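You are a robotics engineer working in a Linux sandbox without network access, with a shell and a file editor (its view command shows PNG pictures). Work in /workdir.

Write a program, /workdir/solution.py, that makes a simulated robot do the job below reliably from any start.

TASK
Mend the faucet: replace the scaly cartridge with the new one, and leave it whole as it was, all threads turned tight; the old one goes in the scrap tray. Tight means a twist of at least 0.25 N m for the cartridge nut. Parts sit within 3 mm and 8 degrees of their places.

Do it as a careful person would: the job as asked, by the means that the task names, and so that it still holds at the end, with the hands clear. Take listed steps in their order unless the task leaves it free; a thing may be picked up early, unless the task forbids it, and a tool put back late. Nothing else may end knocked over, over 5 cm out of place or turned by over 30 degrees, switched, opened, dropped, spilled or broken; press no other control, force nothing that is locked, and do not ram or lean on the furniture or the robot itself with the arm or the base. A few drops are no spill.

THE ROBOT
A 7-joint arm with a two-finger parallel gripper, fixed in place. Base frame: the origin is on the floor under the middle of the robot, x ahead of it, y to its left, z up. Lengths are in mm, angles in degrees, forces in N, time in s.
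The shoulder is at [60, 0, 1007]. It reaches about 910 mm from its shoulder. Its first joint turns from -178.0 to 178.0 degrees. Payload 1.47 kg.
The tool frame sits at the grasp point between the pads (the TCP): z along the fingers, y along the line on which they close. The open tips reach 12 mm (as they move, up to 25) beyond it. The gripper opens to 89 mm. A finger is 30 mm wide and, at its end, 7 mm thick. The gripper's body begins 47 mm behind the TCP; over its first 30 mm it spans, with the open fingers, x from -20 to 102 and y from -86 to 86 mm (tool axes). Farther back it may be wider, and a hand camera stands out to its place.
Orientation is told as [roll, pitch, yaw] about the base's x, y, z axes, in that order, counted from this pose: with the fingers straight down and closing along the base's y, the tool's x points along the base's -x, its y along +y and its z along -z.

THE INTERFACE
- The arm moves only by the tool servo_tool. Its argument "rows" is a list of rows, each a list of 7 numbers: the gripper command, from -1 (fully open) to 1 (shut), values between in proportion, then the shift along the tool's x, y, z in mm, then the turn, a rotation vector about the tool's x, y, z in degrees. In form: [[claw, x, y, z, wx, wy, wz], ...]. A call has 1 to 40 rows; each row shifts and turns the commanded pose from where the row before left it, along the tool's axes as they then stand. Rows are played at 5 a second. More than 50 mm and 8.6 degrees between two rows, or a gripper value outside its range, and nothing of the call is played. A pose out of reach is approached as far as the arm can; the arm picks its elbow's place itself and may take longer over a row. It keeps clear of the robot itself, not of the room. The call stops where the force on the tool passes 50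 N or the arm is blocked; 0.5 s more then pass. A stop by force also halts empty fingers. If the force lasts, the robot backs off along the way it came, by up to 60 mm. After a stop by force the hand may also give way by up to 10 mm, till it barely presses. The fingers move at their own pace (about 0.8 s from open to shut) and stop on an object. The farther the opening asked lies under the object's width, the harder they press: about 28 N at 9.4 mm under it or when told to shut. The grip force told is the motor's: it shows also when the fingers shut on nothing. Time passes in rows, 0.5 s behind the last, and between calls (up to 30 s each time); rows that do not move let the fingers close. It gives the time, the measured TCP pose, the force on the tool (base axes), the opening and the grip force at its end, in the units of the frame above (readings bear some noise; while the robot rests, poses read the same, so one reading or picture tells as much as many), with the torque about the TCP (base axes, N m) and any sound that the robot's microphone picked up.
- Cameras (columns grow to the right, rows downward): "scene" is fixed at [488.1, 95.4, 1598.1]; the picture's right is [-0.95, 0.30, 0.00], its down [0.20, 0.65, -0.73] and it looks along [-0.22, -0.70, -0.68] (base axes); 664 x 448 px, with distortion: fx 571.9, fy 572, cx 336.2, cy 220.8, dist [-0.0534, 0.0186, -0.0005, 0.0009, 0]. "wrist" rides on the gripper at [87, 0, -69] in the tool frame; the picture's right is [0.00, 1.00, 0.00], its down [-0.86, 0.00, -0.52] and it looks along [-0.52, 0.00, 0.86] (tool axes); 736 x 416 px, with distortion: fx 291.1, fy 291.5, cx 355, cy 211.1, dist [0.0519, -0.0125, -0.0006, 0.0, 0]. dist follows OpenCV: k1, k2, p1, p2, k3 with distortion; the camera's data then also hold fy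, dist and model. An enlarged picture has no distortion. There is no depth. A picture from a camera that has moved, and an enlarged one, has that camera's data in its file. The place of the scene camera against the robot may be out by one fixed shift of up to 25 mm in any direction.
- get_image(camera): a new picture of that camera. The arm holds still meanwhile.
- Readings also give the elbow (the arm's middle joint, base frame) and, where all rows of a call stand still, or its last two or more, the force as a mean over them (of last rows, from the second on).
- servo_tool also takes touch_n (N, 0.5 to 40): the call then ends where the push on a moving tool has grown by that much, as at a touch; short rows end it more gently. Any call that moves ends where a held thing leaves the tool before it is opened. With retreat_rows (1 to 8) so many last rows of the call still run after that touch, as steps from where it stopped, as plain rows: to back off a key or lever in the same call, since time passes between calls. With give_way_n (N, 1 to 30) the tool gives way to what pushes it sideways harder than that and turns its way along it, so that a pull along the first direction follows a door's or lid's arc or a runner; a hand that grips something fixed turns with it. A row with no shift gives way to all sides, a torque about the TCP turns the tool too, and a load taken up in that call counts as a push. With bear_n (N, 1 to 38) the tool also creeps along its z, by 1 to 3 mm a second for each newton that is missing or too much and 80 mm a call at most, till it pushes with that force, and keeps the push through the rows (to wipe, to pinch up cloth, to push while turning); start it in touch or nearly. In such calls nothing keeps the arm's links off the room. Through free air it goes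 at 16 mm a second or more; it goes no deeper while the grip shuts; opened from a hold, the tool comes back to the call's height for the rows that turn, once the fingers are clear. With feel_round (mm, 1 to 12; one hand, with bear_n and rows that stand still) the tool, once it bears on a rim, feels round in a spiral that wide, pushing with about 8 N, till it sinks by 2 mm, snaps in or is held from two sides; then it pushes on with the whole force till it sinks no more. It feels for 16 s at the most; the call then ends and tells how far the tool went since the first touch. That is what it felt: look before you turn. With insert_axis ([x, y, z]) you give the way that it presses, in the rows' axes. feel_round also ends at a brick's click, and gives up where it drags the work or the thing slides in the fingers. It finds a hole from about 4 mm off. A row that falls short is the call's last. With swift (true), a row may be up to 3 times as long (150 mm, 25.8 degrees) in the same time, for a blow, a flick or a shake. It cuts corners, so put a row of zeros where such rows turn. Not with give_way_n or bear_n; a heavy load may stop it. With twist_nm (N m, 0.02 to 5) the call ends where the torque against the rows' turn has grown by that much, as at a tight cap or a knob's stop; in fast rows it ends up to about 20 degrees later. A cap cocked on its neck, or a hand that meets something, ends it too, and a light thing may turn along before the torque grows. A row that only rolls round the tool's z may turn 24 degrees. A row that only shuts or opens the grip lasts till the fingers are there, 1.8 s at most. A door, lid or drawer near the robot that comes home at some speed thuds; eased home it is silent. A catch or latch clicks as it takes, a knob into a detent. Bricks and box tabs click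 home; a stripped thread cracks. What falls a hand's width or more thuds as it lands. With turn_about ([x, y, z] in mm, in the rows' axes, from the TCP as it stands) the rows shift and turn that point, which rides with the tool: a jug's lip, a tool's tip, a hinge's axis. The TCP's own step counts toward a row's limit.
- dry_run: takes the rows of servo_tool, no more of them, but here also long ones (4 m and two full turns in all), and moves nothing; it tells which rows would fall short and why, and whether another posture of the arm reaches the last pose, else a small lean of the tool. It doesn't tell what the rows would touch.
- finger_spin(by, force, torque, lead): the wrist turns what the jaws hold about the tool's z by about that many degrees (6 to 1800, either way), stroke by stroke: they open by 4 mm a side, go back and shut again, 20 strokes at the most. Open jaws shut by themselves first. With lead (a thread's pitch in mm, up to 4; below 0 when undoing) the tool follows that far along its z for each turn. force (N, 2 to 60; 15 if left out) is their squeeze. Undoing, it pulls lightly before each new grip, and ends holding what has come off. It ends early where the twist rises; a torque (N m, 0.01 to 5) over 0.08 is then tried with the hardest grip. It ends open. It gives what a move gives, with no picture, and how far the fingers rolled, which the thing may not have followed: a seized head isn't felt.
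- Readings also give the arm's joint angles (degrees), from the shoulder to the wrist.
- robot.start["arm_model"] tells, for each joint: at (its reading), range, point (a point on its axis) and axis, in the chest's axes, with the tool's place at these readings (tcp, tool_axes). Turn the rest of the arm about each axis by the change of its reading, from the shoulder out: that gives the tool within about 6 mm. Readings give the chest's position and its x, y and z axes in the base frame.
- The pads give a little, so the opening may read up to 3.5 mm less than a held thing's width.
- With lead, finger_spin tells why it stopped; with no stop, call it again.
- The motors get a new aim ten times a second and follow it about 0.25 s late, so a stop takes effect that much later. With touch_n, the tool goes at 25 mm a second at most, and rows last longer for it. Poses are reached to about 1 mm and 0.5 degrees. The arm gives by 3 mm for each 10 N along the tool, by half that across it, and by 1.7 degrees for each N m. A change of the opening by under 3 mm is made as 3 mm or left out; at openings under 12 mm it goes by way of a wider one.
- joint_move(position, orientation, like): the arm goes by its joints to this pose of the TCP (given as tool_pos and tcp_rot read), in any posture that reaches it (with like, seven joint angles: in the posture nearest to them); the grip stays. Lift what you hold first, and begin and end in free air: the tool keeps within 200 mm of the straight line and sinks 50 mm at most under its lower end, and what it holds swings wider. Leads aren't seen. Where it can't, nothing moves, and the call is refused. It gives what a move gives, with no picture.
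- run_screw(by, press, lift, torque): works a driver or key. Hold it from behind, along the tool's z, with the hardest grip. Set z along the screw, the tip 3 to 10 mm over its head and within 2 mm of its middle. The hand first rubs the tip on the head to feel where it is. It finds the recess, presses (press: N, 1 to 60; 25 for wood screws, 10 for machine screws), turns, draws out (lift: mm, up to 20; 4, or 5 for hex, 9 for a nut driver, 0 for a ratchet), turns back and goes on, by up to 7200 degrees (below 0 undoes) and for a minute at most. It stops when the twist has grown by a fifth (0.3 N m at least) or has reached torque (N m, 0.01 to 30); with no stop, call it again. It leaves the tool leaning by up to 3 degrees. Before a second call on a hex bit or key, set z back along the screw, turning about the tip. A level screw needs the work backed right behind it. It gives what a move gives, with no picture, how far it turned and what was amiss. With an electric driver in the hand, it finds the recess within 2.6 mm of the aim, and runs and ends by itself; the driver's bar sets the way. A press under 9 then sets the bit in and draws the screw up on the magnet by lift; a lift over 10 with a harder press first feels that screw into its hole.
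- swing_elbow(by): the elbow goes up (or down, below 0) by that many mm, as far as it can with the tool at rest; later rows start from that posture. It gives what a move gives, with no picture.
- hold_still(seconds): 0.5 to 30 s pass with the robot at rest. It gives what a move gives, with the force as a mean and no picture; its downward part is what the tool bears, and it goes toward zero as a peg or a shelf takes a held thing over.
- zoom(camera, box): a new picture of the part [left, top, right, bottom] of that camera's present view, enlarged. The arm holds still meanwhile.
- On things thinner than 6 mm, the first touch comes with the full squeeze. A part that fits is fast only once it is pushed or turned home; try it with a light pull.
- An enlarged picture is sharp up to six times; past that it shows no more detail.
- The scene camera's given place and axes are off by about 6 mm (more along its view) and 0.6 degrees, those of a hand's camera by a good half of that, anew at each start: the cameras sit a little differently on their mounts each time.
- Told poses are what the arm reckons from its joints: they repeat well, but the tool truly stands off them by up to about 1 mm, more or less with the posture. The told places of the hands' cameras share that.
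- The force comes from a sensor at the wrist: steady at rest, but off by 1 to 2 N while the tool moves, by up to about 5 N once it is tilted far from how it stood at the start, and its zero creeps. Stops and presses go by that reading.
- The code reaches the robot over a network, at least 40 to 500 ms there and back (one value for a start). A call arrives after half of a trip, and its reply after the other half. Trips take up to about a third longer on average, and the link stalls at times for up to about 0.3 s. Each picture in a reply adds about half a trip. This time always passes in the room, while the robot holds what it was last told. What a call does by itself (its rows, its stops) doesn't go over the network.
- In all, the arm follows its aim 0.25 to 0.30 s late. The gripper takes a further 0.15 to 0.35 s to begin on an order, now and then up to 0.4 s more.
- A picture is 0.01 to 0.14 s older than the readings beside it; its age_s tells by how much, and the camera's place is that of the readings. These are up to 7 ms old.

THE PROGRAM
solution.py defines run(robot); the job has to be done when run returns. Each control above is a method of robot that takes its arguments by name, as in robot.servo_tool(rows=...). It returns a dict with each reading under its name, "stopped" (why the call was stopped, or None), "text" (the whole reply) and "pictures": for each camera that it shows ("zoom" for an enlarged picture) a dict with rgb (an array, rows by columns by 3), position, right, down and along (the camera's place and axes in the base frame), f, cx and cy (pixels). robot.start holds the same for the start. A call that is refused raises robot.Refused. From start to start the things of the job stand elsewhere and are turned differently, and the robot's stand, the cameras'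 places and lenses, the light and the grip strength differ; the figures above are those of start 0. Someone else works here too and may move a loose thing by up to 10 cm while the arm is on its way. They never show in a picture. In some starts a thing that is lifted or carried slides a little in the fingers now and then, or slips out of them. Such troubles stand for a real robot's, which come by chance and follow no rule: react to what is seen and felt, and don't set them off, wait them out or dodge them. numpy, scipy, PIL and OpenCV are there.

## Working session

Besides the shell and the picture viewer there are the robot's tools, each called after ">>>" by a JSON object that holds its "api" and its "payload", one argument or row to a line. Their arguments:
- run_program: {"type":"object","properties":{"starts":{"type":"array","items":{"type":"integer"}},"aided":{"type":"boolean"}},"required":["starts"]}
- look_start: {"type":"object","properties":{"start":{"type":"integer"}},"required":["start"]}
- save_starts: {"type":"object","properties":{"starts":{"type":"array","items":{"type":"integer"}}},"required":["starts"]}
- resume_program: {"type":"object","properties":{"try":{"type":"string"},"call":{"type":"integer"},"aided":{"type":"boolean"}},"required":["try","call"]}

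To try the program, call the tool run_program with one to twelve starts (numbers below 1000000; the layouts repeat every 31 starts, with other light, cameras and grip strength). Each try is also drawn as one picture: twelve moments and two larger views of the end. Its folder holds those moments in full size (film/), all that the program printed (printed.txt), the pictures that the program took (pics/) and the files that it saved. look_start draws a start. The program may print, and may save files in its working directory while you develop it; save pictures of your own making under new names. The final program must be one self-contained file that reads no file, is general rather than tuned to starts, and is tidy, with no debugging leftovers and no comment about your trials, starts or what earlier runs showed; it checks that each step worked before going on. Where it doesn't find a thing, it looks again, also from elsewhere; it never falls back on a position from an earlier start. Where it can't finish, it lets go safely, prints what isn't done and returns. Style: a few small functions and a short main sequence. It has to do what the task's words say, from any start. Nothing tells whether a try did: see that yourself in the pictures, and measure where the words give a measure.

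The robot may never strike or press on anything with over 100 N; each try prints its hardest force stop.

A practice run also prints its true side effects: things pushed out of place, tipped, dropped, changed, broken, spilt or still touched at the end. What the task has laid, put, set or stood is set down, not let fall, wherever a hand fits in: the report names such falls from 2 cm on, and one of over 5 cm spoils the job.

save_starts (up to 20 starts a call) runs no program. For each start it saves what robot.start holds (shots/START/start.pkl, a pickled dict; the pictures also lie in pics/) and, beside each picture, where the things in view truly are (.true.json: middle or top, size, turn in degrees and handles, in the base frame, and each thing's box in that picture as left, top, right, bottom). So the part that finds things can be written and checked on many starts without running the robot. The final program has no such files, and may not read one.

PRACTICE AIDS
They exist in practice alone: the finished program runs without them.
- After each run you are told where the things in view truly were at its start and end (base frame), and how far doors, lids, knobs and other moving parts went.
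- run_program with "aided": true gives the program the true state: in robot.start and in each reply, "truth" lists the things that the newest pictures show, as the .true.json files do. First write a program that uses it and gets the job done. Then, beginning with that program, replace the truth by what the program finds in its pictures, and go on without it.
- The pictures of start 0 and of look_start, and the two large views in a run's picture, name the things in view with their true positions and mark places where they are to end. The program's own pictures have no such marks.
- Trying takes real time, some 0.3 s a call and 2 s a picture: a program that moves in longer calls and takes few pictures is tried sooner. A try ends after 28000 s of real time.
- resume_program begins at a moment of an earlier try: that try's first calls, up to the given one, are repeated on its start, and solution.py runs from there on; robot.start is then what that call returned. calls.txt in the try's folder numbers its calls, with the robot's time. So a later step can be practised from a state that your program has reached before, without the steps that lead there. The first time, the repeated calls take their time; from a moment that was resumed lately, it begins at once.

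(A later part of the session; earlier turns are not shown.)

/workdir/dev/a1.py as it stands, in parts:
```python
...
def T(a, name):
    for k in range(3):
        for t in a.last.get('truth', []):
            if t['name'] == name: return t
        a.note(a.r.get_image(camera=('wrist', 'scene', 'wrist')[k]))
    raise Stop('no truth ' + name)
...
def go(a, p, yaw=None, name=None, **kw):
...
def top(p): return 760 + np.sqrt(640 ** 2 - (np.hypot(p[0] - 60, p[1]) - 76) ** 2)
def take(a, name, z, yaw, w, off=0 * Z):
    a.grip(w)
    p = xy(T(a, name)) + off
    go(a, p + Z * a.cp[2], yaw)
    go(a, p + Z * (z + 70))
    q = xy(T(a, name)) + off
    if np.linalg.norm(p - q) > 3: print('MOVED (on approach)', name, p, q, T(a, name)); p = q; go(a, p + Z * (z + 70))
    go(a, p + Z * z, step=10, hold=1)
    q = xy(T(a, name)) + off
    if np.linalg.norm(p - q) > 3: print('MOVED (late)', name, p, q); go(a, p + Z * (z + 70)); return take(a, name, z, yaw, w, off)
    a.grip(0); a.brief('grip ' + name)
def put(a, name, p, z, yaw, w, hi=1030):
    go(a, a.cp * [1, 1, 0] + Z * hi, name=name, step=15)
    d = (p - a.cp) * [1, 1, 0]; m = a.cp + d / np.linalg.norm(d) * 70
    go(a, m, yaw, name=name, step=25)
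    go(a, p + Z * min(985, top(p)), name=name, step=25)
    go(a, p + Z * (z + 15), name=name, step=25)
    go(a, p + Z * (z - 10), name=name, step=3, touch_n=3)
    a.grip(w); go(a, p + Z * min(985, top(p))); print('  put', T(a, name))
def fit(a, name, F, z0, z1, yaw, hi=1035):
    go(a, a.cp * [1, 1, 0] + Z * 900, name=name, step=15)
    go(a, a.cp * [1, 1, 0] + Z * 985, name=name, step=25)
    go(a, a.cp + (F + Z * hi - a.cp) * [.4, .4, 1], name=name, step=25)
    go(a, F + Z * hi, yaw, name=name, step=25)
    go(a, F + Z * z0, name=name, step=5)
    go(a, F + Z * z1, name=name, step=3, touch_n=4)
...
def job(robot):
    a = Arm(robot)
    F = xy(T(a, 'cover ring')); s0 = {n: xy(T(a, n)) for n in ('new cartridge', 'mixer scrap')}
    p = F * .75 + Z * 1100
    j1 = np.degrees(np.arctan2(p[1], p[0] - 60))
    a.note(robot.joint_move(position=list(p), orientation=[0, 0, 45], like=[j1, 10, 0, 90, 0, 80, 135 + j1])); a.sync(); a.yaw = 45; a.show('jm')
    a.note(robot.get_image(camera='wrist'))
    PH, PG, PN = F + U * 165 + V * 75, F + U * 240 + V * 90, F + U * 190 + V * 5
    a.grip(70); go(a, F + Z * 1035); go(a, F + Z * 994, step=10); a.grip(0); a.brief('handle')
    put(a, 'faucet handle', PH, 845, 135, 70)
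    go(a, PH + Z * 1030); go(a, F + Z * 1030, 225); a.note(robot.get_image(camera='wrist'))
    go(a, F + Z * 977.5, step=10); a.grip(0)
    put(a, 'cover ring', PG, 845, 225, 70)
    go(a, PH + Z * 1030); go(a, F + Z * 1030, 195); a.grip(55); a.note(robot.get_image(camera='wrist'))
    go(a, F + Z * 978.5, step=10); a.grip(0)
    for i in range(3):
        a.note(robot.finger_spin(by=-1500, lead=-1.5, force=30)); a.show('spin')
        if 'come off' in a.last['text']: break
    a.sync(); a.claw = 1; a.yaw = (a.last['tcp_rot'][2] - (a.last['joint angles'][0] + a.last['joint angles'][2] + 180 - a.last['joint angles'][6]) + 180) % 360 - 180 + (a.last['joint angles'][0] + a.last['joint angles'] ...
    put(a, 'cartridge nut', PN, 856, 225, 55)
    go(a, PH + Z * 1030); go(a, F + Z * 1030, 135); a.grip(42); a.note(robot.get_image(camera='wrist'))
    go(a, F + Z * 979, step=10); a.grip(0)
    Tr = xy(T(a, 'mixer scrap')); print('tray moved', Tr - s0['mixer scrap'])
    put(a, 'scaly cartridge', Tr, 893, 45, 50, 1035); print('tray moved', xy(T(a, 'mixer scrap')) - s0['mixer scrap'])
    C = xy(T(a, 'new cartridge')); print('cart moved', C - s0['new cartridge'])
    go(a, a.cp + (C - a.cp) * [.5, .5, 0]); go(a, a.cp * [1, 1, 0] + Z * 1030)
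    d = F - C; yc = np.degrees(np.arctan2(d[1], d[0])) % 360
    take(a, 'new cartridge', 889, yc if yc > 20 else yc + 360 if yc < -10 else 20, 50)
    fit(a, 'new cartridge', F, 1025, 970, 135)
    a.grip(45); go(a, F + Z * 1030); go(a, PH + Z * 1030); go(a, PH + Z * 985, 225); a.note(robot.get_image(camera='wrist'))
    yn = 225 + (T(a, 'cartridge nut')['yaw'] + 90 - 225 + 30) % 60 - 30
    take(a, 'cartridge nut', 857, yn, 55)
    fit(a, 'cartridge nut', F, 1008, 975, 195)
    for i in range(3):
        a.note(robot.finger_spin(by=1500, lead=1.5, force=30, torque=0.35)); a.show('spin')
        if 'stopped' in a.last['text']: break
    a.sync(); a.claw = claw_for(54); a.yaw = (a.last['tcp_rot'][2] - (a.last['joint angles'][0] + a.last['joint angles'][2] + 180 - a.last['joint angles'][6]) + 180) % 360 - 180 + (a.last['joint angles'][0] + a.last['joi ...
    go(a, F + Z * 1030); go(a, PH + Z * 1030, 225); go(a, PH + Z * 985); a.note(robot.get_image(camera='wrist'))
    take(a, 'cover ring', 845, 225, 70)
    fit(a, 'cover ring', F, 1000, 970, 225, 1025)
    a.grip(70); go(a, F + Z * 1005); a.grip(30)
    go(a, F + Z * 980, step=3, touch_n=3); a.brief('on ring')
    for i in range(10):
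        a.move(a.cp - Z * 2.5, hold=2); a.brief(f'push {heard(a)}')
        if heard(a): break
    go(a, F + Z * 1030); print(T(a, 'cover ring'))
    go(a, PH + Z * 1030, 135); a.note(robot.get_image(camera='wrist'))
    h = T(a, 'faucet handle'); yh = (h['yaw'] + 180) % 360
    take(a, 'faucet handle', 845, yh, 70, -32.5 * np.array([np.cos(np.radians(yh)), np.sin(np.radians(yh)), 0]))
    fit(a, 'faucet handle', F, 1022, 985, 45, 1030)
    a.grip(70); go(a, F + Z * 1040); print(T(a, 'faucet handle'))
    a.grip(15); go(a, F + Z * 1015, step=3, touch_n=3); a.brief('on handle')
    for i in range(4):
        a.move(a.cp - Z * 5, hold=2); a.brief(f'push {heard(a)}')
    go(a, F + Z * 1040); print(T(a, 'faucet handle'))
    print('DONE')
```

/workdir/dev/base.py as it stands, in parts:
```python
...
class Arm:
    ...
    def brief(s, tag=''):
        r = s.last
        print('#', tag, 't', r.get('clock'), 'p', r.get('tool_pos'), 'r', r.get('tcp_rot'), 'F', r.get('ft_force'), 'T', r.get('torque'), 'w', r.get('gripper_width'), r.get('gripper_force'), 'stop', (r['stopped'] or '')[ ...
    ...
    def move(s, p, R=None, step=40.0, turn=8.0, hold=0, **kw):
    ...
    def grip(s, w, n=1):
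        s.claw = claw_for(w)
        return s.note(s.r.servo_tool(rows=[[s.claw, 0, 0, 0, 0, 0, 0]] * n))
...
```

>>> {"api": "run_program", "payload": {
  "starts": [1,2,3,4,5,6,7,8],
  "aided": true
}}

```text
start 1: the program ran to its end; ended at 176 s after 40 calls; force stops 0; side effects: mixer nut is still touched; picture: runs/017_start1/film.png
truly, at the start (base frame, mm): new cartridge middle [481.0, -329.0, 860.0], turned -175.0 degrees; faucet handle middle [599.0, -369.0, 983.0], turned -135.0 degrees; cover ring middle [576.0, -392.0, 960.0], turned -135.0 degrees; mixer scrap top [410.0, -525.0, 824.0], turned -78.0 degrees
truly, at the end (base frame, mm): new cartridge middle [481.0, -329.0, 860.0], turned -175.0 degrees; faucet handle middle [622.0, -201.0, 834.0], turned -45.0 degrees; cartridge nut middle [705.0, -252.0, 830.0], turned -111.0 degrees; cover ring middle [682.0, -159.0, 828.0], turned -135.0 degrees; spare faucet body middle [597.0, -372.0, 886.0], turned -135.0 degrees; makeup sponge middle [817.0, -392.0, 834.0]; lipstick cap middle [757.0, -431.0, 871.0], turned -135.0 degrees; lipstick middle [757.0, -431.0, 853.0], turned -135.0 degrees; towel tongs middle [613.0, -549.0, 828.0], turned -135.0 degrees; right bench drawer middle [610.0, -465.0, 669.0], slid to 0.0 (shut 0.0, open 400.0); sprung arm of the tongs middle [622.0, -578.0, 828.0], turned to 12.0 degrees (shut 0.0, open 12.0); straightener arm middle [830.0, -610.0, 872.0], turned to -9.0 degrees (shut -9.0, open 0.0); scrap tray middle [410.0, -525.0, 831.0], turned -78.0 degrees; hair straightener middle [843.0, -624.0, 837.0], turned -135.0 degrees
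truly, parts that move: sprung arm of the tongs turns from 0 (shut) to 12 (open) degrees: 12 at the start, 12 to 12 on the way, 12 at the end; straightener arm turns from -9 (shut) to 0 (open) degrees: -9 at the start, -9 to -9 on the way, -9 at the end; right bench drawer slides from 0 (shut) to 400 (open) mm: 0 at the start, 0 to 0 on the way, 0 at the end; hair dryer switch slides from 0 (shut) to 18 (open) mm: 0 at the start, 0 to 0 on the way, 0 at the end
ool; the commanded pose is 
## LOST | clock: 172.3 | tool_pos: [707.7, -254.1, 864.8] | tcp_rot: [0.3, 0.0, -135.1] | ft_force: [0.0, -0.3, 0.4] | torque: [0.05, -0.01, 0.0] | gripper_width: 0.0 | gripper_force: 23.1 | joint angles: [-25.3, 54.4, 8.1, 52.6, -7.0, 73.1, -63.5] | joints allow a turn about the tool's z of: [250.0, -120.0] | stopped in row 4: the held thing left the tool; the commanded pose is now the measured one
{'name': 'cartridge nut', 'centre': [705.0, -252.0, 830.0], 'size': [38.0, 41.0, 20.0], 'yaw': -111.0, 'tilt': 0, 'foot_top_z': [820.0, 840.0]}
STOP lost cartridge nut

start 2: the program ran to its end; ended at 402 s after 138 calls; force stops 0; side effects: none; picture: runs/017_start2/film.png
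truly, at the start (base frame, mm): new cartridge middle [354.0, -535.0, 860.0], turned 24.0 degrees; faucet handle middle [493.0, -475.0, 983.0], turned -135.0 degrees; cover ring middle [470.0, -498.0, 960.0], turned -135.0 degrees; mixer scrap top [265.0, -652.0, 824.0], turned -62.0 degrees; spare faucet body middle [491.0, -478.0, 886.0], turned -135.0 degrees
truly, at the end (base frame, mm): faucet handle middle [494.0, -475.0, 983.0], turned -136.0 degrees; cover ring middle [470.0, -498.0, 960.0], turned -144.0 degrees; scaly cartridge middle [263.0, -652.0, 864.0], turned 143.0 degrees; mixer scrap top [265.0, -652.0, 824.0], turned -62.0 degrees; spare faucet body middle [491.0, -478.0, 886.0], turned -135.0 degrees; lipstick cap middle [651.0, -537.0, 871.0], turned -135.0 degrees; towel tongs middle [507.0, -655.0, 828.0], turned -135.0 degrees; lipstick middle [651.0, -537.0, 853.0], turned -135.0 degrees; sprung arm of the tongs middle [516.0, -684.0, 828.0], turned to 12.0 degrees (shut 0.0, open 12.0); makeup sponge middle [711.0, -498.0, 834.0]; scrap tray middle [265.0, -652.0, 831.0], turned -62.0 degrees; hair dryer middle [585.0, -827.0, 853.0], turned -135.0 degrees; face cream lid middle [785.0, -601.0, 866.0], turned -135.0 degrees; straightener arm middle [724.0, -716.0, 872.0], turned to -9.0 degrees (shut -9.0, open 0.0); face cream jar middle [785.0, -601.0, 844.0], turned -135.0 degrees; hair straightener middle [737.0, -730.0, 837.0], turned -135.0 degrees
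truly, parts that move: sprung arm of the tongs turns from 0 (shut) to 12 (open) degrees: 12 at the start, 12 to 12 on the way, 12 at the end; wax warmer dial turns from 0 (shut) to 180 (open) degrees: 0 at the start, 0 to 0 on the way, 0 at the end; straightener arm turns from -9 (shut) to 0 (open) degrees: -9 at the start, -9 to -9 on the way, -9 at the end; hair dryer switch slides from 0 (shut) to 18 (open) mm: 0 at the start, 0 to 0 on the way, 0 at the end
8] r [0.1, 0.3, 45.0] F [-0.4, 0.1, 6.2] T [0.14, -0.03, 0.0] w 14.8 0.1 stop 
# push [] t 398.2 p [469.2, -498.2, 1020.8] r [-0.2, 0.3, 45.0] F [-1.0, 1.1, 12.2] T [0.2, -0.01, -0.02] w 14.8 0.0 stop 
# push [] t 399.4 p [469.2, -498.2, 1020.8] r [-0.4, 0.3, 45.0] F [-1.8, 2.4, 18.1] T [0.27, 0.05, -0.03] w 15.2 0.4 stop 
# push [] t 400.7 p [469.3, -498.2, 1020.7] r [-0.6, 0.3, 45.1] F [-2.6, 3.6, 24.3] T [0.35, 0.12, -0.05] w 15.2 1.2 stop 
{'name': 'faucet handle', 'centre': [494.0, -475.0, 983.0], 'size': [109.0, 44.0, 29.0], 'yaw': -136.0, 'tilt': 2, 'foot_top_z': [967.0, 1000.0]}
DONE

start 3: the program ran to its end; ended at 364 s after 114 calls; force stops 0; side effects: none; picture: runs/017_start3/film.png
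truly, at the start (base frame, mm): new cartridge middle [453.0, -269.0, 860.0], turned 37.0 degrees; faucet handle middle [564.0, -334.0, 983.0], turned -135.0 degrees; cover ring middle [541.0, -357.0, 960.0], turned -135.0 degrees; mixer scrap top [392.0, -474.0, 824.0], turned 123.0 degrees; scrap tray middle [392.0, -474.0, 831.0], turned 123.0 degrees
truly, at the end (base frame, mm): new cartridge middle [541.0, -357.0, 950.0], turned -147.0 degrees; faucet handle middle [584.0, -164.0, 834.0], turned -45.0 degrees; cartridge nut middle [541.0, -357.0, 953.0], turned -160.0 degrees; cover ring middle [541.0, -357.0, 960.0], turned -135.0 degrees; scaly cartridge middle [392.0, -474.0, 864.0], turned 135.0 degrees; mixer scrap top [392.0, -474.0, 824.0], turned 123.0 degrees; spare faucet body middle [561.0, -337.0, 886.0], turned -135.0 degrees; lipstick cap middle [721.0, -396.0, 871.0], turned -135.0 degrees; towel tongs middle [578.0, -514.0, 828.0], turned -135.0 degrees; lipstick middle [721.0, -396.0, 853.0], turned -135.0 degrees; sprung arm of the tongs middle [586.0, -543.0, 828.0], turned to 12.0 degrees (shut 0.0, open 12.0); scrap tray middle [392.0, -474.0, 831.0], turned 123.0 degrees; hair dryer middle [656.0, -685.0, 853.0], turned -135.0 degrees; straightener arm middle [794.0, -575.0, 872.0], turned to -9.0 degrees (shut -9.0, open 0.0); hair dryer switch middle [624.0, -726.0, 872.0], slid to 0.0 (shut 0.0, open 18.0); hair straightener middle [808.0, -589.0, 837.0], turned -135.0 degrees
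truly, parts that move: sprung arm of the tongs turns from 0 (shut) to 12 (open) degrees: 12 at the start, 12 to 12 on the way, 12 at the end; straightener arm turns from -9 (shut) to 0 (open) degrees: -9 at the start, -9 to -9 on the way, -9 at the end; wax warmer dial turns from 0 (shut) to 180 (open) degrees: 0 at the start, 0 to 0 on the way, 0 at the end; hair dryer switch slides from 0 (shut) to 18 (open) mm: 0 at the start, 0 to 0 on the way, 0 at the end
17.6] T [0.14, 0.22, 0.0] w 31.3 2.6 stop 
# push ['heard: snap'] t 363.2 p [541.5, -357.8, 991.9] r [0.4, 0.0, -135.1] F [-5.6, 3.2, 21.0] T [0.3, 0.39, 0.01] w 31.6 4.3 stop 
## STOPPED | clock: 364.3 | tool_pos: [541.0, -356.7, 1030.9] | tcp_rot: [-0.1, 0.1, -134.6] | ft_force: [0.5, 0.1, 0.0] | torque: [-0.01, 0.06, -0.01] | gripper_width: 29.9 | gripper_force: 0.0 | joint angles: [-31.5, 25.6, -7.1, 72.6, 3.2, 82.1, -83.8] | joints allow a turn about the tool's z of: [270.0, -100.0] | stopped in row 2: the held thing left the tool; the commanded pose is now the measured one
STOP stopped

start 4: the program ran to its end; ended at 425 s after 135 calls; force stops 0; side effects: none; picture: runs/017_start4/film.png
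truly, at the start (base frame, mm): new cartridge middle [402.0, -354.0, 860.0], turned -88.0 degrees; faucet handle middle [493.0, -405.0, 983.0], turned -135.0 degrees; cover ring middle [470.0, -428.0, 960.0], turned -135.0 degrees; mixer scrap top [301.0, -584.0, 824.0], turned 159.0 degrees
truly, at the end (base frame, mm): faucet handle middle [493.0, -405.0, 983.0], turned -134.0 degrees; cover ring middle [470.0, -428.0, 960.0], turned -135.0 degrees; scaly cartridge middle [300.0, -584.0, 864.0], turned 135.0 degrees; mixer scrap top [301.0, -584.0, 824.0], turned 159.0 degrees; spare faucet body middle [491.0, -407.0, 886.0], turned -135.0 degrees; lipstick cap middle [651.0, -467.0, 871.0], turned -135.0 degrees; towel tongs middle [507.0, -585.0, 828.0], turned -135.0 degrees; lipstick middle [651.0, -467.0, 853.0], turned -135.0 degrees; sprung arm of the tongs middle [516.0, -614.0, 828.0], turned to 12.0 degrees (shut 0.0, open 12.0); scrap tray middle [301.0, -584.0, 831.0], turned 159.0 degrees; makeup sponge middle [711.0, -428.0, 834.0]; hair dryer middle [585.0, -756.0, 853.0], turned -135.0 degrees; face cream lid middle [785.0, -530.0, 866.0], turned -135.0 degrees; straightener arm middle [724.0, -646.0, 872.0], turned to -9.0 degrees (shut -9.0, open 0.0); right bench drawer middle [504.0, -500.0, 669.0], slid to 0.0 (shut 0.0, open 400.0); face cream jar middle [785.0, -530.0, 844.0], turned -135.0 degrees
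truly, parts that move: sprung arm of the tongs turns from 0 (shut) to 12 (open) degrees: 12 at the start, 12 to 12 on the way, 12 at the end; straightener arm turns from -9 (shut) to 0 (open) degrees: -9 at the start, -9 to -9 on the way, -9 at the end; right bench drawer slides from 0 (shut) to 400 (open) mm: 0 at the start, 0 to 0 on the way, 0 at the end; hair dryer switch slides from 0 (shut) to 18 (open) mm: 0 at the start, 0 to 0 on the way, 0 at the end
.1] r [-0.1, 0.1, 45.0] F [-0.4, 0.2, 5.7] T [-0.05, 0.06, 0.02] w 15.2 0.0 stop 
# push [] t 419.4 p [469.7, -428.1, 1021.0] r [-0.3, 0.1, 45.0] F [-1.8, 1.8, 12.0] T [0.02, 0.13, 0.01] w 15.7 0.8 stop 
# push [] t 421.4 p [470.6, -429.7, 1020.2] r [-0.6, 0.0, 44.9] F [-1.0, 1.8, 16.8] T [-0.01, 0.1, 0.01] w 15.7 0.9 stop 
# push [] t 422.7 p [470.4, -429.5, 1020.1] r [-1.0, 0.0, 44.9] F [-2.4, 2.4, 22.4] T [0.07, 0.15, 0.01] w 16.0 1.9 stop 
{'name': 'faucet handle', 'centre': [493.0, -405.0, 983.0], 'size': [109.0, 44.0, 29.0], 'yaw': -134.0, 'tilt': 2, 'foot_top_z': [967.0, 1000.0]}
DONE

start 5: the program ran to its end; ended at 242 s after 66 calls; force stops 0; side effects: none; picture: runs/017_start5/film.png
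truly, at the start (base frame, mm): new cartridge middle [433.0, -360.0, 860.0], turned 129.0 degrees; faucet handle middle [529.0, -440.0, 983.0], turned -135.0 degrees; cover ring middle [506.0, -463.0, 960.0], turned -135.0 degrees; mixer scrap top [375.0, -548.0, 824.0], turned 21.0 degrees; spare faucet body middle [526.0, -443.0, 886.0], turned -135.0 degrees
truly, at the end (base frame, mm): new cartridge middle [448.0, -304.0, 838.0], turned 164.0 degrees; faucet handle middle [549.0, -271.0, 834.0], turned -45.0 degrees; cartridge nut middle [638.0, -324.0, 830.0], turned -105.0 degrees; cover ring middle [611.0, -230.0, 828.0], turned -135.0 degrees; scaly cartridge middle [376.0, -548.0, 864.0], turned 135.0 degrees; mixer scrap top [375.0, -548.0, 824.0], turned 21.0 degrees; spare faucet body middle [526.0, -443.0, 886.0], turned -135.0 degrees; scrap tray middle [375.0, -548.0, 831.0], turned 21.0 degrees; lipstick cap middle [686.0, -502.0, 871.0], turned -135.0 degrees; towel tongs middle [542.0, -620.0, 828.0], turned -135.0 degrees; lipstick middle [686.0, -502.0, 853.0], turned -135.0 degrees; sprung arm of the tongs middle [551.0, -649.0, 828.0], turned to 12.0 degrees (shut 0.0, open 12.0); makeup sponge middle [746.0, -463.0, 834.0]; right bench drawer middle [539.0, -536.0, 669.0], slid to 0.0 (shut 0.0, open 400.0)
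truly, parts that move: sprung arm of the tongs turns from 0 (shut) to 12 (open) degrees: 12 at the start, 12 to 12 on the way, 12 at the end; straightener arm turns from -9 (shut) to 0 (open) degrees: -9 at the start, -9 to -9 on the way, -9 at the end; right bench drawer slides from 0 (shut) to 400 (open) mm: 0 at the start, 0 to 0 on the way, 0 at the end; hair dryer switch slides from 0 (shut) to 18 (open) mm: 0 at the start, 0 to 0 on the way, 0 at the end
tool; the commanded pose is 
## LOST | clock: 238.4 | tool_pos: [432.6, -359.2, 979.1] | tcp_rot: [0.3, 0.1, -54.6] | ft_force: [0.1, -0.1, -0.3] | torque: [0.03, 0.01, -0.01] | gripper_width: 0.0 | gripper_force: 22.5 | joint angles: [-40.5, 8.7, -3.8, 104.4, 0.9, 66.9, -170.1] | joints allow a turn about the tool's z of: [350.0, 0.0] | stopped in row 4: the held thing left the tool; the commanded pose is now the measured one
{'name': 'new cartridge', 'centre': [448.0, -304.0, 838.0], 'size': [35.0, 35.0, 80.0], 'yaw': 164.0, 'tilt': 90, 'foot_top_z': [815.0, 860.0]}
STOP lost new cartridge

start 6: the program ran to its end; ended at 249 s after 87 calls; force stops 0; side effects: none; picture: runs/017_start6/film.png
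truly, at the start (base frame, mm): new cartridge middle [460.0, -356.0, 860.0], turned -166.0 degrees; faucet handle middle [599.0, -369.0, 983.0], turned -135.0 degrees; cover ring middle [576.0, -392.0, 960.0], turned -135.0 degrees; mixer scrap top [416.0, -480.0, 824.0], turned -49.0 degrees; scrap tray middle [416.0, -480.0, 831.0], turned -49.0 degrees; spare faucet body middle [597.0, -372.0, 886.0], turned -135.0 degrees
truly, at the end (base frame, mm): faucet handle middle [618.0, -199.0, 834.0], turned -44.0 degrees; cartridge nut middle [777.0, -304.0, 830.0], turned -100.0 degrees; cover ring middle [682.0, -159.0, 828.0], turned -135.0 degrees; scaly cartridge middle [416.0, -481.0, 864.0], turned 135.0 degrees; spare faucet body middle [597.0, -372.0, 886.0], turned -135.0 degrees; lipstick cap middle [757.0, -431.0, 871.0], turned -135.0 degrees; makeup sponge middle [817.0, -392.0, 834.0]; lipstick middle [757.0, -431.0, 853.0], turned -135.0 degrees; wax pot middle [932.0, -327.0, 864.0], turned -155.0 degrees; towel tongs middle [613.0, -549.0, 828.0], turned -135.0 degrees; right bench drawer middle [610.0, -465.0, 669.0], slid to 0.0 (shut 0.0, open 400.0); sprung arm of the tongs middle [622.0, -578.0, 828.0], turned to 12.0 degrees (shut 0.0, open 12.0); straightener arm middle [830.0, -610.0, 872.0], turned to -9.0 degrees (shut -9.0, open 0.0); scrap tray middle [416.0, -480.0, 831.0], turned -49.0 degrees; hair straightener middle [843.0, -624.0, 837.0], turned -135.0 degrees; wax warmer middle [1109.0, -465.0, 862.0], turned -135.0 degrees
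truly, parts that move: sprung arm of the tongs turns from 0 (shut) to 12 (open) degrees: 12 at the start, 12 to 12 on the way, 12 at the end; straightener arm turns from -9 (shut) to 0 (open) degrees: -9 at the start, -9 to -9 on the way, -9 at the end; right bench drawer slides from 0 (shut) to 400 (open) mm: 0 at the start, 0 to 0 on the way, 0 at the end; hair dryer switch slides from 0 (shut) to 18 (open) mm: 0 at the start, 0 to 0 on the way, 0 at the end
21.1 stop 
   cartridge nut: t 245.4-246.4 tcp [ 714. -259.  900.] inhand [12.4 76.5 70. ] tilt 0 yaw -100.0 w 0.0 [] 
## LOST | clock: 246.4 | tool_pos: [714.1, -258.8, 900.1] | tcp_rot: [-0.1, 0.3, -135.2] | ft_force: [0.0, -0.4, 0.0] | torque: [0.06, 0.0, 0.01] | gripper_width: 0.0 | gripper_force: 20.9 | joint angles: [-35.2, 64.0, 42.9, 36.9, -37.4, 87.4, -55.9] | joints allow a turn about the tool's z of: [240.0, -120.0]
{'name': 'cartridge nut', 'centre': [777.0, -304.0, 830.0], 'size': [38.0, 41.0, 20.0], 'yaw': -100.0, 'tilt': 0, 'foot_top_z': [820.0, 840.0]}
STOP lost cartridge nut

start 7: the program ran to its end; ended at 205 s after 65 calls; force stops 0; side effects: none; picture: runs/017_start7/film.png
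truly, at the start (base frame, mm): new cartridge middle [229.0, -400.0, 860.0], turned -121.0 degrees; faucet handle middle [423.0, -405.0, 983.0], turned -135.0 degrees; cover ring middle [400.0, -428.0, 960.0], turned -135.0 degrees; mixer scrap top [256.0, -581.0, 824.0], turned -117.0 degrees; spare faucet body middle [420.0, -407.0, 886.0], turned -135.0 degrees
truly, at the end (base frame, mm): new cartridge middle [229.0, -400.0, 860.0], turned -121.0 degrees; faucet handle middle [439.0, -236.0, 834.0], turned -45.0 degrees; cartridge nut middle [529.0, -291.0, 830.0], turned -105.0 degrees; cover ring middle [506.0, -195.0, 828.0], turned -135.0 degrees; scaly cartridge middle [254.0, -580.0, 864.0], turned 135.0 degrees; mixer scrap top [256.0, -581.0, 824.0], turned -117.0 degrees; spare faucet body middle [420.0, -407.0, 886.0], turned -135.0 degrees; scrap tray middle [256.0, -581.0, 831.0], turned -117.0 degrees; towel tongs middle [436.0, -585.0, 828.0], turned -135.0 degrees; sprung arm of the tongs middle [445.0, -614.0, 828.0], turned to 12.0 degrees (shut 0.0, open 12.0); lipstick cap middle [580.0, -467.0, 871.0], turned -135.0 degrees; right bench drawer middle [433.0, -500.0, 669.0], slid to 0.0 (shut 0.0, open 400.0); hair dryer middle [515.0, -756.0, 853.0], turned -135.0 degrees
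truly, parts that move: sprung arm of the tongs turns from 0 (shut) to 12 (open) degrees: 12 at the start, 12 to 12 on the way, 12 at the end; straightener arm turns from -9 (shut) to 0 (open) degrees: -9 at the start, -9 to -9 on the way, -9 at the end; wax warmer dial turns from 0 (shut) to 180 (open) degrees: 0 at the start, 0 to 0 on the way, 0 at the end; hair dryer switch slides from 0 (shut) to 18 (open) mm: 0 at the start, 0 to 0 on the way, 0 at the end; right bench drawer slides from 0 (shut) to 400 (open) mm: 0 at the start, 0 to 0 on the way, 0 at the end
 tool_pos: [227.6, -399.9, 1015.7] | tcp_rot: [0.6, 0.1, -12.9] | ft_force: [0.1, 0.2, 0.0] | torque: [-0.02, 0.0, -0.01] | gripper_width: 0.0 | gripper_force: 21.1 | joint angles: [73.7, -107.6, -29.6, 108.8, -91.2, 151.9, -175.3] | out of reach, approached as far as the arm can: row 1 (row 1: joint 7 at its end (1 is at the shoulder); short by 10.0 mm and 1.0 degrees) | joints allow a turn about the tool's z of: [330.0, 0.0]
{'name': 'new cartridge', 'centre': [229.0, -400.0, 860.0], 'size': [35.0, 35.0, 80.0], 'yaw': -121.0, 'tilt': 0, 'foot_top_z': [820.0, 900.0]}
STOP lost new cartridge

start 8: the program ran to its end; ended at 217 s after 65 calls; force stops 0; side effects: none; picture: runs/017_start8/film.png
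truly, at the start (base frame, mm): new cartridge middle [260.0, -438.0, 860.0], turned -160.0 degrees; faucet handle middle [458.0, -440.0, 983.0], turned -135.0 degrees; cover ring middle [435.0, -463.0, 960.0], turned -135.0 degrees; mixer scrap top [243.0, -606.0, 824.0], turned 137.0 degrees
truly, at the end (base frame, mm): new cartridge middle [260.0, -438.0, 860.0], turned -160.0 degrees; faucet handle middle [477.0, -271.0, 834.0], turned -45.0 degrees; cartridge nut middle [567.0, -325.0, 830.0], turned -105.0 degrees; cover ring middle [541.0, -229.0, 828.0], turned -135.0 degrees; scaly cartridge middle [241.0, -605.0, 864.0], turned 135.0 degrees; mixer scrap top [243.0, -606.0, 824.0], turned 137.0 degrees; scrap tray middle [243.0, -606.0, 831.0], turned 137.0 degrees; spare faucet body middle [455.0, -443.0, 886.0], turned -135.0 degrees; towel tongs middle [472.0, -620.0, 828.0], turned -135.0 degrees; sprung arm of the tongs middle [480.0, -649.0, 828.0], turned to 12.0 degrees (shut 0.0, open 12.0); lipstick cap middle [615.0, -502.0, 871.0], turned -135.0 degrees; lipstick middle [615.0, -502.0, 853.0], turned -135.0 degrees; right bench drawer middle [469.0, -536.0, 669.0], slid to 0.0 (shut 0.0, open 400.0); hair dryer middle [550.0, -791.0, 853.0], turned -135.0 degrees
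truly, parts that move: sprung arm of the tongs turns from 0 (shut) to 12 (open) degrees: 12 at the start, 12 to 12 on the way, 12 at the end; straightener arm turns from -9 (shut) to 0 (open) degrees: -9 at the start, -9 to -9 on the way, -9 at the end; hair dryer switch slides from 0 (shut) to 18 (open) mm: 0 at the start, 0 to 0 on the way, 0 at the end; wax warmer dial turns from 0 (shut) to 180 (open) degrees: 0 at the start, 0 to 0 on the way, 0 at the end; right bench drawer slides from 0 (shut) to 400 (open) mm: 0 at the start, 0 to 0 on the way, 0 at the end
tool_pos: [259.0, -440.7, 1021.3] | tcp_rot: [0.4, 0.2, -19.5] | ft_force: [0.4, 0.5, -0.1] | torque: [-0.08, 0.06, -0.01] | gripper_width: 0.0 | gripper_force: 15.8 | joint angles: [-112.2, 95.5, 136.7, 98.7, -88.1, 137.1, -175.4] | out of reach, approached as far as the arm can: row 1 (row 1: joint 7 at its end (1 is at the shoulder); short by 10.0 mm and 1.0 degrees) | joints allow a turn about the tool's z of: [350.0, 0.0]
{'name': 'new cartridge', 'centre': [260.0, -438.0, 860.0], 'size': [35.0, 35.0, 80.0], 'yaw': -160.0, 'tilt': 0, 'foot_top_z': [820.0, 900.0]}
STOP lost new cartridge
```

```bash
cd /workdir/runs; for d in $(ls -d 0* | tail -8); do echo == $d; grep -E "MOVED|moved|LOST|STOP|DONE|snap|Error|REACH" $d/printed.txt | cut -c1-140; grep -B2 -A1 LOST $d/printed.txt | cut -c1-200; done
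```

```text
== 017_start1
## LOST | clock: 172.3 | tool_pos: [707.7, -254.1, 864.8] | tcp_rot: [0.3, 0.0, -135.1] | ft_force: [0.0, -0.3, 0.4] | torque: [0.05, -0.01,
STOP lost cartridge nut
   cartridge nut: t 168.8-170.5 tcp [ 707. -254.  870.] inhand [-0.1 -0.3 32.4] tilt 1 yaw -105.0 w 35.5 [] 
   cartridge nut: t 170.5-172.3 tcp [ 708. -254.  865.] inhand [-0.4 -3.6 34.8] tilt 0 yaw -111.0 w 0.0 [] stopped in row 4: the held thing left the tool; the commanded pose is 
## LOST | clock: 172.3 | tool_pos: [707.7, -254.1, 864.8] | tcp_rot: [0.3, 0.0, -135.1] | ft_force: [0.0, -0.3, 0.4] | torque: [0.05, -0.01, 0.0] | gripper_width: 0.0 | gripper_force: 23.1 | joint ang
{'name': 'cartridge nut', 'centre': [705.0, -252.0, 830.0], 'size': [38.0, 41.0, 20.0], 'yaw': -111.0, 'tilt': 0, 'foot_top_z': [820.0, 840.0]}
== 017_start2
tray moved [0. 0. 0.]
tray moved [0. 0. 0.]
cart moved [0. 0. 0.]
MOVED (late) cover ring [ 577. -265.    0.] [ 626. -348.    0.]
# push ['heard: snap'] t 364.9 p [471.0, -498.0, 992.2] r [0.7, -0.2, -135.2] F [-2.3, 2.6, 19.6] T [0.34, 0.24, -0.01] w 30.8 3.5 stop 
DONE
== 017_start3
tray moved [0. 0. 0.]
tray moved [0. 0. 0.]
cart moved [0. 0. 0.]
# push ['heard: snap'] t 363.2 p [541.5, -357.8, 991.9] r [0.4, 0.0, -135.1] F [-5.6, 3.2, 21.0] T [0.3, 0.39, 0.01] w 31.6 4.3 stop 
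## STOPPED | clock: 364.3 | tool_pos: [541.0, -356.7, 1030.9] | tcp_rot: [-0.1, 0.1, -134.6] | ft_force: [0.5, 0.1, 0.0] | torque: [-0.01, 0
STOP stopped
== 017_start4
tray moved [0. 0. 0.]
tray moved [0. 0. 0.]
cart moved [0. 0. 0.]
# push ['heard: snap'] t 383.4 p [470.7, -428.5, 992.6] r [0.5, -0.1, -134.8] F [-1.7, 3.7, 17.6] T [0.17, 0.26, 0.0] w 30.1 2.5 stop 
DONE
== 017_start5
tray moved [0. 0. 0.]
tray moved [0. 0. 0.]
cart moved [0. 0. 0.]
## LOST | clock: 238.4 | tool_pos: [432.6, -359.2, 979.1] | tcp_rot: [0.3, 0.1, -54.6] | ft_force: [0.1, -0.1, -0.3] | torque: [0.03, 0.01, 
STOP lost new cartridge
   new cartridge: t 235.7-236.8 tcp [ 432. -360.  900.] inhand [-0.2  1.1 29.5] tilt 0 yaw 129.0 w 24.8 [] 
   new cartridge: t 236.8-238.4 tcp [ 433. -359.  979.] inhand [ 35.8  43.8 141.4] tilt 90 yaw 164.0 w 0.0 [] stopped in row 4: the held thing left the tool; the commanded pose is 
## LOST | clock: 238.4 | tool_pos: [432.6, -359.2, 979.1] | tcp_rot: [0.3, 0.1, -54.6] | ft_force: [0.1, -0.1, -0.3] | torque: [0.03, 0.01, -0.01] | gripper_width: 0.0 | gripper_force: 22.5 | joint an
{'name': 'new cartridge', 'centre': [448.0, -304.0, 838.0], 'size': [35.0, 35.0, 80.0], 'yaw': 164.0, 'tilt': 90, 'foot_top_z': [815.0, 860.0]}
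== 017_start6
tray moved [0. 0. 0.]
tray moved [0. 0. 0.]
cart moved [0. 0. 0.]
## REACH | clock: 235.1 | tool_pos: [696.9, -249.1, 985.6] | tcp_rot: [0.0, 0.3, -135.2] | ft_force: [-0.2, -0.6, 0.2] | torque: [0.09, -0.0
MOVED (late) cartridge nut [ 707. -253.    0.] [ 777. -304.    0.]
## REACH | clock: 241.6 | tool_pos: [713.6, -257.2, 926.1] | tcp_rot: [0.1, -0.2, -134.9] | ft_force: [0.0, -0.3, 0.0] | torque: [0.05, 0.0,
## REACH | clock: 242.8 | tool_pos: [713.2, -258.2, 925.7] | tcp_rot: [0.1, -0.2, -134.9] | ft_force: [0.1, -0.4, -0.1] | torque: [0.06, 0.0
## REACH | clock: 243.8 | tool_pos: [713.4, -258.9, 923.8] | tcp_rot: [0.1, -0.3, -134.9] | ft_force: [0.0, -0.2, 0.3] | torque: [0.04, 0.0,
## LOST | clock: 246.4 | tool_pos: [714.1, -258.8, 900.1] | tcp_rot: [-0.1, 0.3, -135.2] | ft_force: [0.0, -0.4, 0.0] | torque: [0.06, 0.0, 
STOP lost cartridge nut
# grip cartridge nut t 245.4 p [713.3, -259.0, 923.2] r [0.0, -0.3, -135.3] F [-0.1, -0.4, 0.1] T [0.06, -0.01, 0.0] w 0.0 21.1 stop 
   cartridge nut: t 245.4-246.4 tcp [ 714. -259.  900.] inhand [12.4 76.5 70. ] tilt 0 yaw -100.0 w 0.0 [] 
## LOST | clock: 246.4 | tool_pos: [714.1, -258.8, 900.1] | tcp_rot: [-0.1, 0.3, -135.2] | ft_force: [0.0, -0.4, 0.0] | torque: [0.06, 0.0, 0.01] | gripper_width: 0.0 | gripper_force: 20.9 | joint ang
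{'name': 'cartridge nut', 'centre': [777.0, -304.0, 830.0], 'size': [38.0, 41.0, 20.0], 'yaw': -100.0, 'tilt': 0, 'foot_top_z': [820.0, 840.0]}
== 017_start7
tray moved [0. 0. 0.]
tray moved [0. 0. 0.]
cart moved [0. 0. 0.]
## REACH | clock: 197.4 | tool_pos: [227.8, -401.1, 1030.7] | tcp_rot: [0.2, 0.0, -12.9] | ft_force: [0.2, 0.2, -0.2] | torque: [-0.02, 0.02
## REACH | clock: 199.0 | tool_pos: [228.7, -401.2, 1026.0] | tcp_rot: [0.6, 0.1, -12.9] | ft_force: [0.1, 0.3, -0.1] | torque: [-0.04, 0.01
## REACH | clock: 199.8 | tool_pos: [228.4, -401.1, 1020.0] | tcp_rot: [0.6, 0.0, -12.9] | ft_force: [0.1, 0.6, -0.2] | torque: [-0.08, 0.01
## LOST | clock: 202.4 | tool_pos: [227.6, -399.9, 1015.7] | tcp_rot: [0.6, 0.1, -12.9] | ft_force: [0.1, 0.2, 0.0] | torque: [-0.02, 0.0, -
STOP lost new cartridge
# grip new cartridge t 201.5 p [228.6, -401.0, 1019.6] r [0.6, 0.1, -12.9] F [0.1, 0.2, -0.1] T [-0.03, 0.01, -0.01] w 0.0 20.9 stop 
   new cartridge: t 201.5-202.4 tcp [ 228. -400. 1016.] inhand [ -1.7  -1.4 155.7] tilt 0 yaw -121.0 w 0.0 [] 
## LOST | clock: 202.4 | tool_pos: [227.6, -399.9, 1015.7] | tcp_rot: [0.6, 0.1, -12.9] | ft_force: [0.1, 0.2, 0.0] | torque: [-0.02, 0.0, -0.01] | gripper_width: 0.0 | gripper_force: 21.1 | joint ang
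{'name': 'new cartridge', 'centre': [229.0, -400.0, 860.0], 'size': [35.0, 35.0, 80.0], 'yaw': -121.0, 'tilt': 0, 'foot_top_z': [820.0, 900.0]}
== 017_start8
tray moved [0. 0. 0.]
tray moved [0. 0. 0.]
cart moved [0. 0. 0.]
## REACH | clock: 210.2 | tool_pos: [260.3, -441.1, 1029.8] | tcp_rot: [0.1, -0.2, -19.6] | ft_force: [-0.2, 0.5, -0.1] | torque: [-0.09, -0
## REACH | clock: 211.1 | tool_pos: [259.4, -441.4, 1028.2] | tcp_rot: [0.0, 0.0, -19.8] | ft_force: [0.1, 0.6, 0.0] | torque: [-0.08, 0.01,
## REACH | clock: 211.9 | tool_pos: [259.4, -440.6, 1025.1] | tcp_rot: [0.0, 0.0, -19.8] | ft_force: [0.1, 0.8, -0.1] | torque: [-0.12, 0.03
## LOST | clock: 214.4 | tool_pos: [259.0, -440.7, 1021.3] | tcp_rot: [0.4, 0.2, -19.5] | ft_force: [0.4, 0.5, -0.1] | torque: [-0.08, 0.06,
STOP lost new cartridge
# grip new cartridge t 213.5 p [259.1, -440.3, 1024.8] r [0.0, 0.0, -19.5] F [0.2, 0.5, 0.0] T [-0.09, 0.03, 0.0] w 0.0 16.0 stop 
   new cartridge: t 213.5-214.4 tcp [ 259. -441. 1021.] inhand [ -0.6   1.8 161.3] tilt 0 yaw -160.0 w 0.0 [] 
## LOST | clock: 214.4 | tool_pos: [259.0, -440.7, 1021.3] | tcp_rot: [0.4, 0.2, -19.5] | ft_force: [0.4, 0.5, -0.1] | torque: [-0.08, 0.06, -0.01] | gripper_width: 0.0 | gripper_force: 15.8 | joint a
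{'name': 'new cartridge', 'centre': [260.0, -438.0, 860.0], 'size': [35.0, 35.0, 80.0], 'yaw': -160.0, 'tilt': 0, 'foot_top_z': [820.0, 900.0]}
```

```bash
cd /workdir; python3 - <<'E'
s=open('dev/a1.py').read()
s=s.replace("take(a, 'new cartridge', 889, yc if yc > 20 else yc + 360 if yc < -10 else 20, 50)","yc = (yc + 180) % 360; take(a, 'new cartridge', 880, float(np.clip(yc if yc > 60 else 225, 20, 265)), 50)")
s=s.replace("""    put(a, 'cartridge nut', PN, 856, 225, 55)""","""    go(a, F + Z * 980, step=2, touch_n=3); a.brief('nut rest'); a.grip(55); go(a, F + Z * 977.5); a.grip(0); a.brief('nut deep'); print(T(a, 'cartridge nut'))
    put(a, 'cartridge nut', PN, 848, 225, 55)""")
s=s.replace("take(a, 'cartridge nut', 857, yn, 55)","take(a, 'cartridge nut', 848.5, yn, 55)")
s=s.replace("fit(a, 'cartridge nut', F, 1008, 975, 195)","fit(a, 'cartridge nut', F, 1000, 970, 195); a.grip(54); go(a, F + Z * 986.5); print(T(a, 'cartridge nut'))")
s=s.replace("    go(a, F + Z * 1030); print(T(a, 'cover ring'))","    a.move(F + Z * 1030); a.move(F + Z * 1030); print(T(a, 'cover ring'))")
s=s[:s.index("    a.grip(15); go(a, F + Z * 1015")]+"    print('DONE')\n"
s=s.replace("F + U * 165 + V * 75, F + U * 240 + V * 90, F + U * 190 + V * 5","F + U * 150 + V * 90, F + U * 235 + V * 100, F + U * 185 + V * 30")
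s=s.replace("go(a, p + Z * a.cp[2], yaw)","go(a, p + Z * min(a.cp[2], top(p)), yaw)").replace("go(a, a.cp * [1, 1, 0] + Z * 985, name=name, step=25)","go(a, a.cp * [1, 1, 0] + Z * min(985, top(a.cp)), name=name, step=25)")
s=s.replace("go(a, a.cp + (F + Z * hi - a.cp) * [.4, .4, 1], name=name, step=25)","d = (a.cp - F) * [1, 1, 0]; go(a, F + d / np.linalg.norm(d) * 70 + Z * min(hi, 1030), name=name, step=25)")
open('dev/a1.py','w').write(s)
E
cat dev/base.py dev/a1.py > solution.py
cat > dev/troub.py <<'E'
import sys,re,glob,numpy as np
for d in sorted(glob.glob(f'/workdir/runs/{sys.argv[1]}_*')):
    L=open(d+'/printed.txt').read().split('\n'); print('==',d.split('/')[-1]); prev=None
    for i,l in enumerate(L):
        m=re.match(r'   (.+?): t \S+ tcp \[(.*?)\] inhand \[(.*?)\] tilt (\d+) yaw (\S+) w (\S+)',l)
        if l.startswith('# grip') or l.startswith('  put'): prev=None
        if m:
            v=np.array(m[3].split(),float)
            if prev and prev[0]==m[1] and (np.abs(v-prev[1]).max()>2.2 or abs(int(m[4])-prev[2])>1): print('  SLIDE',m[1],'tcp',prev[3],'->',m[2],prev[1],'->',v,'tilt',prev[2],m[4],'w',m[6])
            prev=(m[1],v,int(m[4]),m[2])
        if re.search('MOVED|STOP |DONE|Error',l) or ('moved' in l and '[0. 0. 0.]' not in l): print(' ',l[:110])
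        if 'LOST' in l: print('  ',L[i+1][:130])
E
```

```text
(no output)
```

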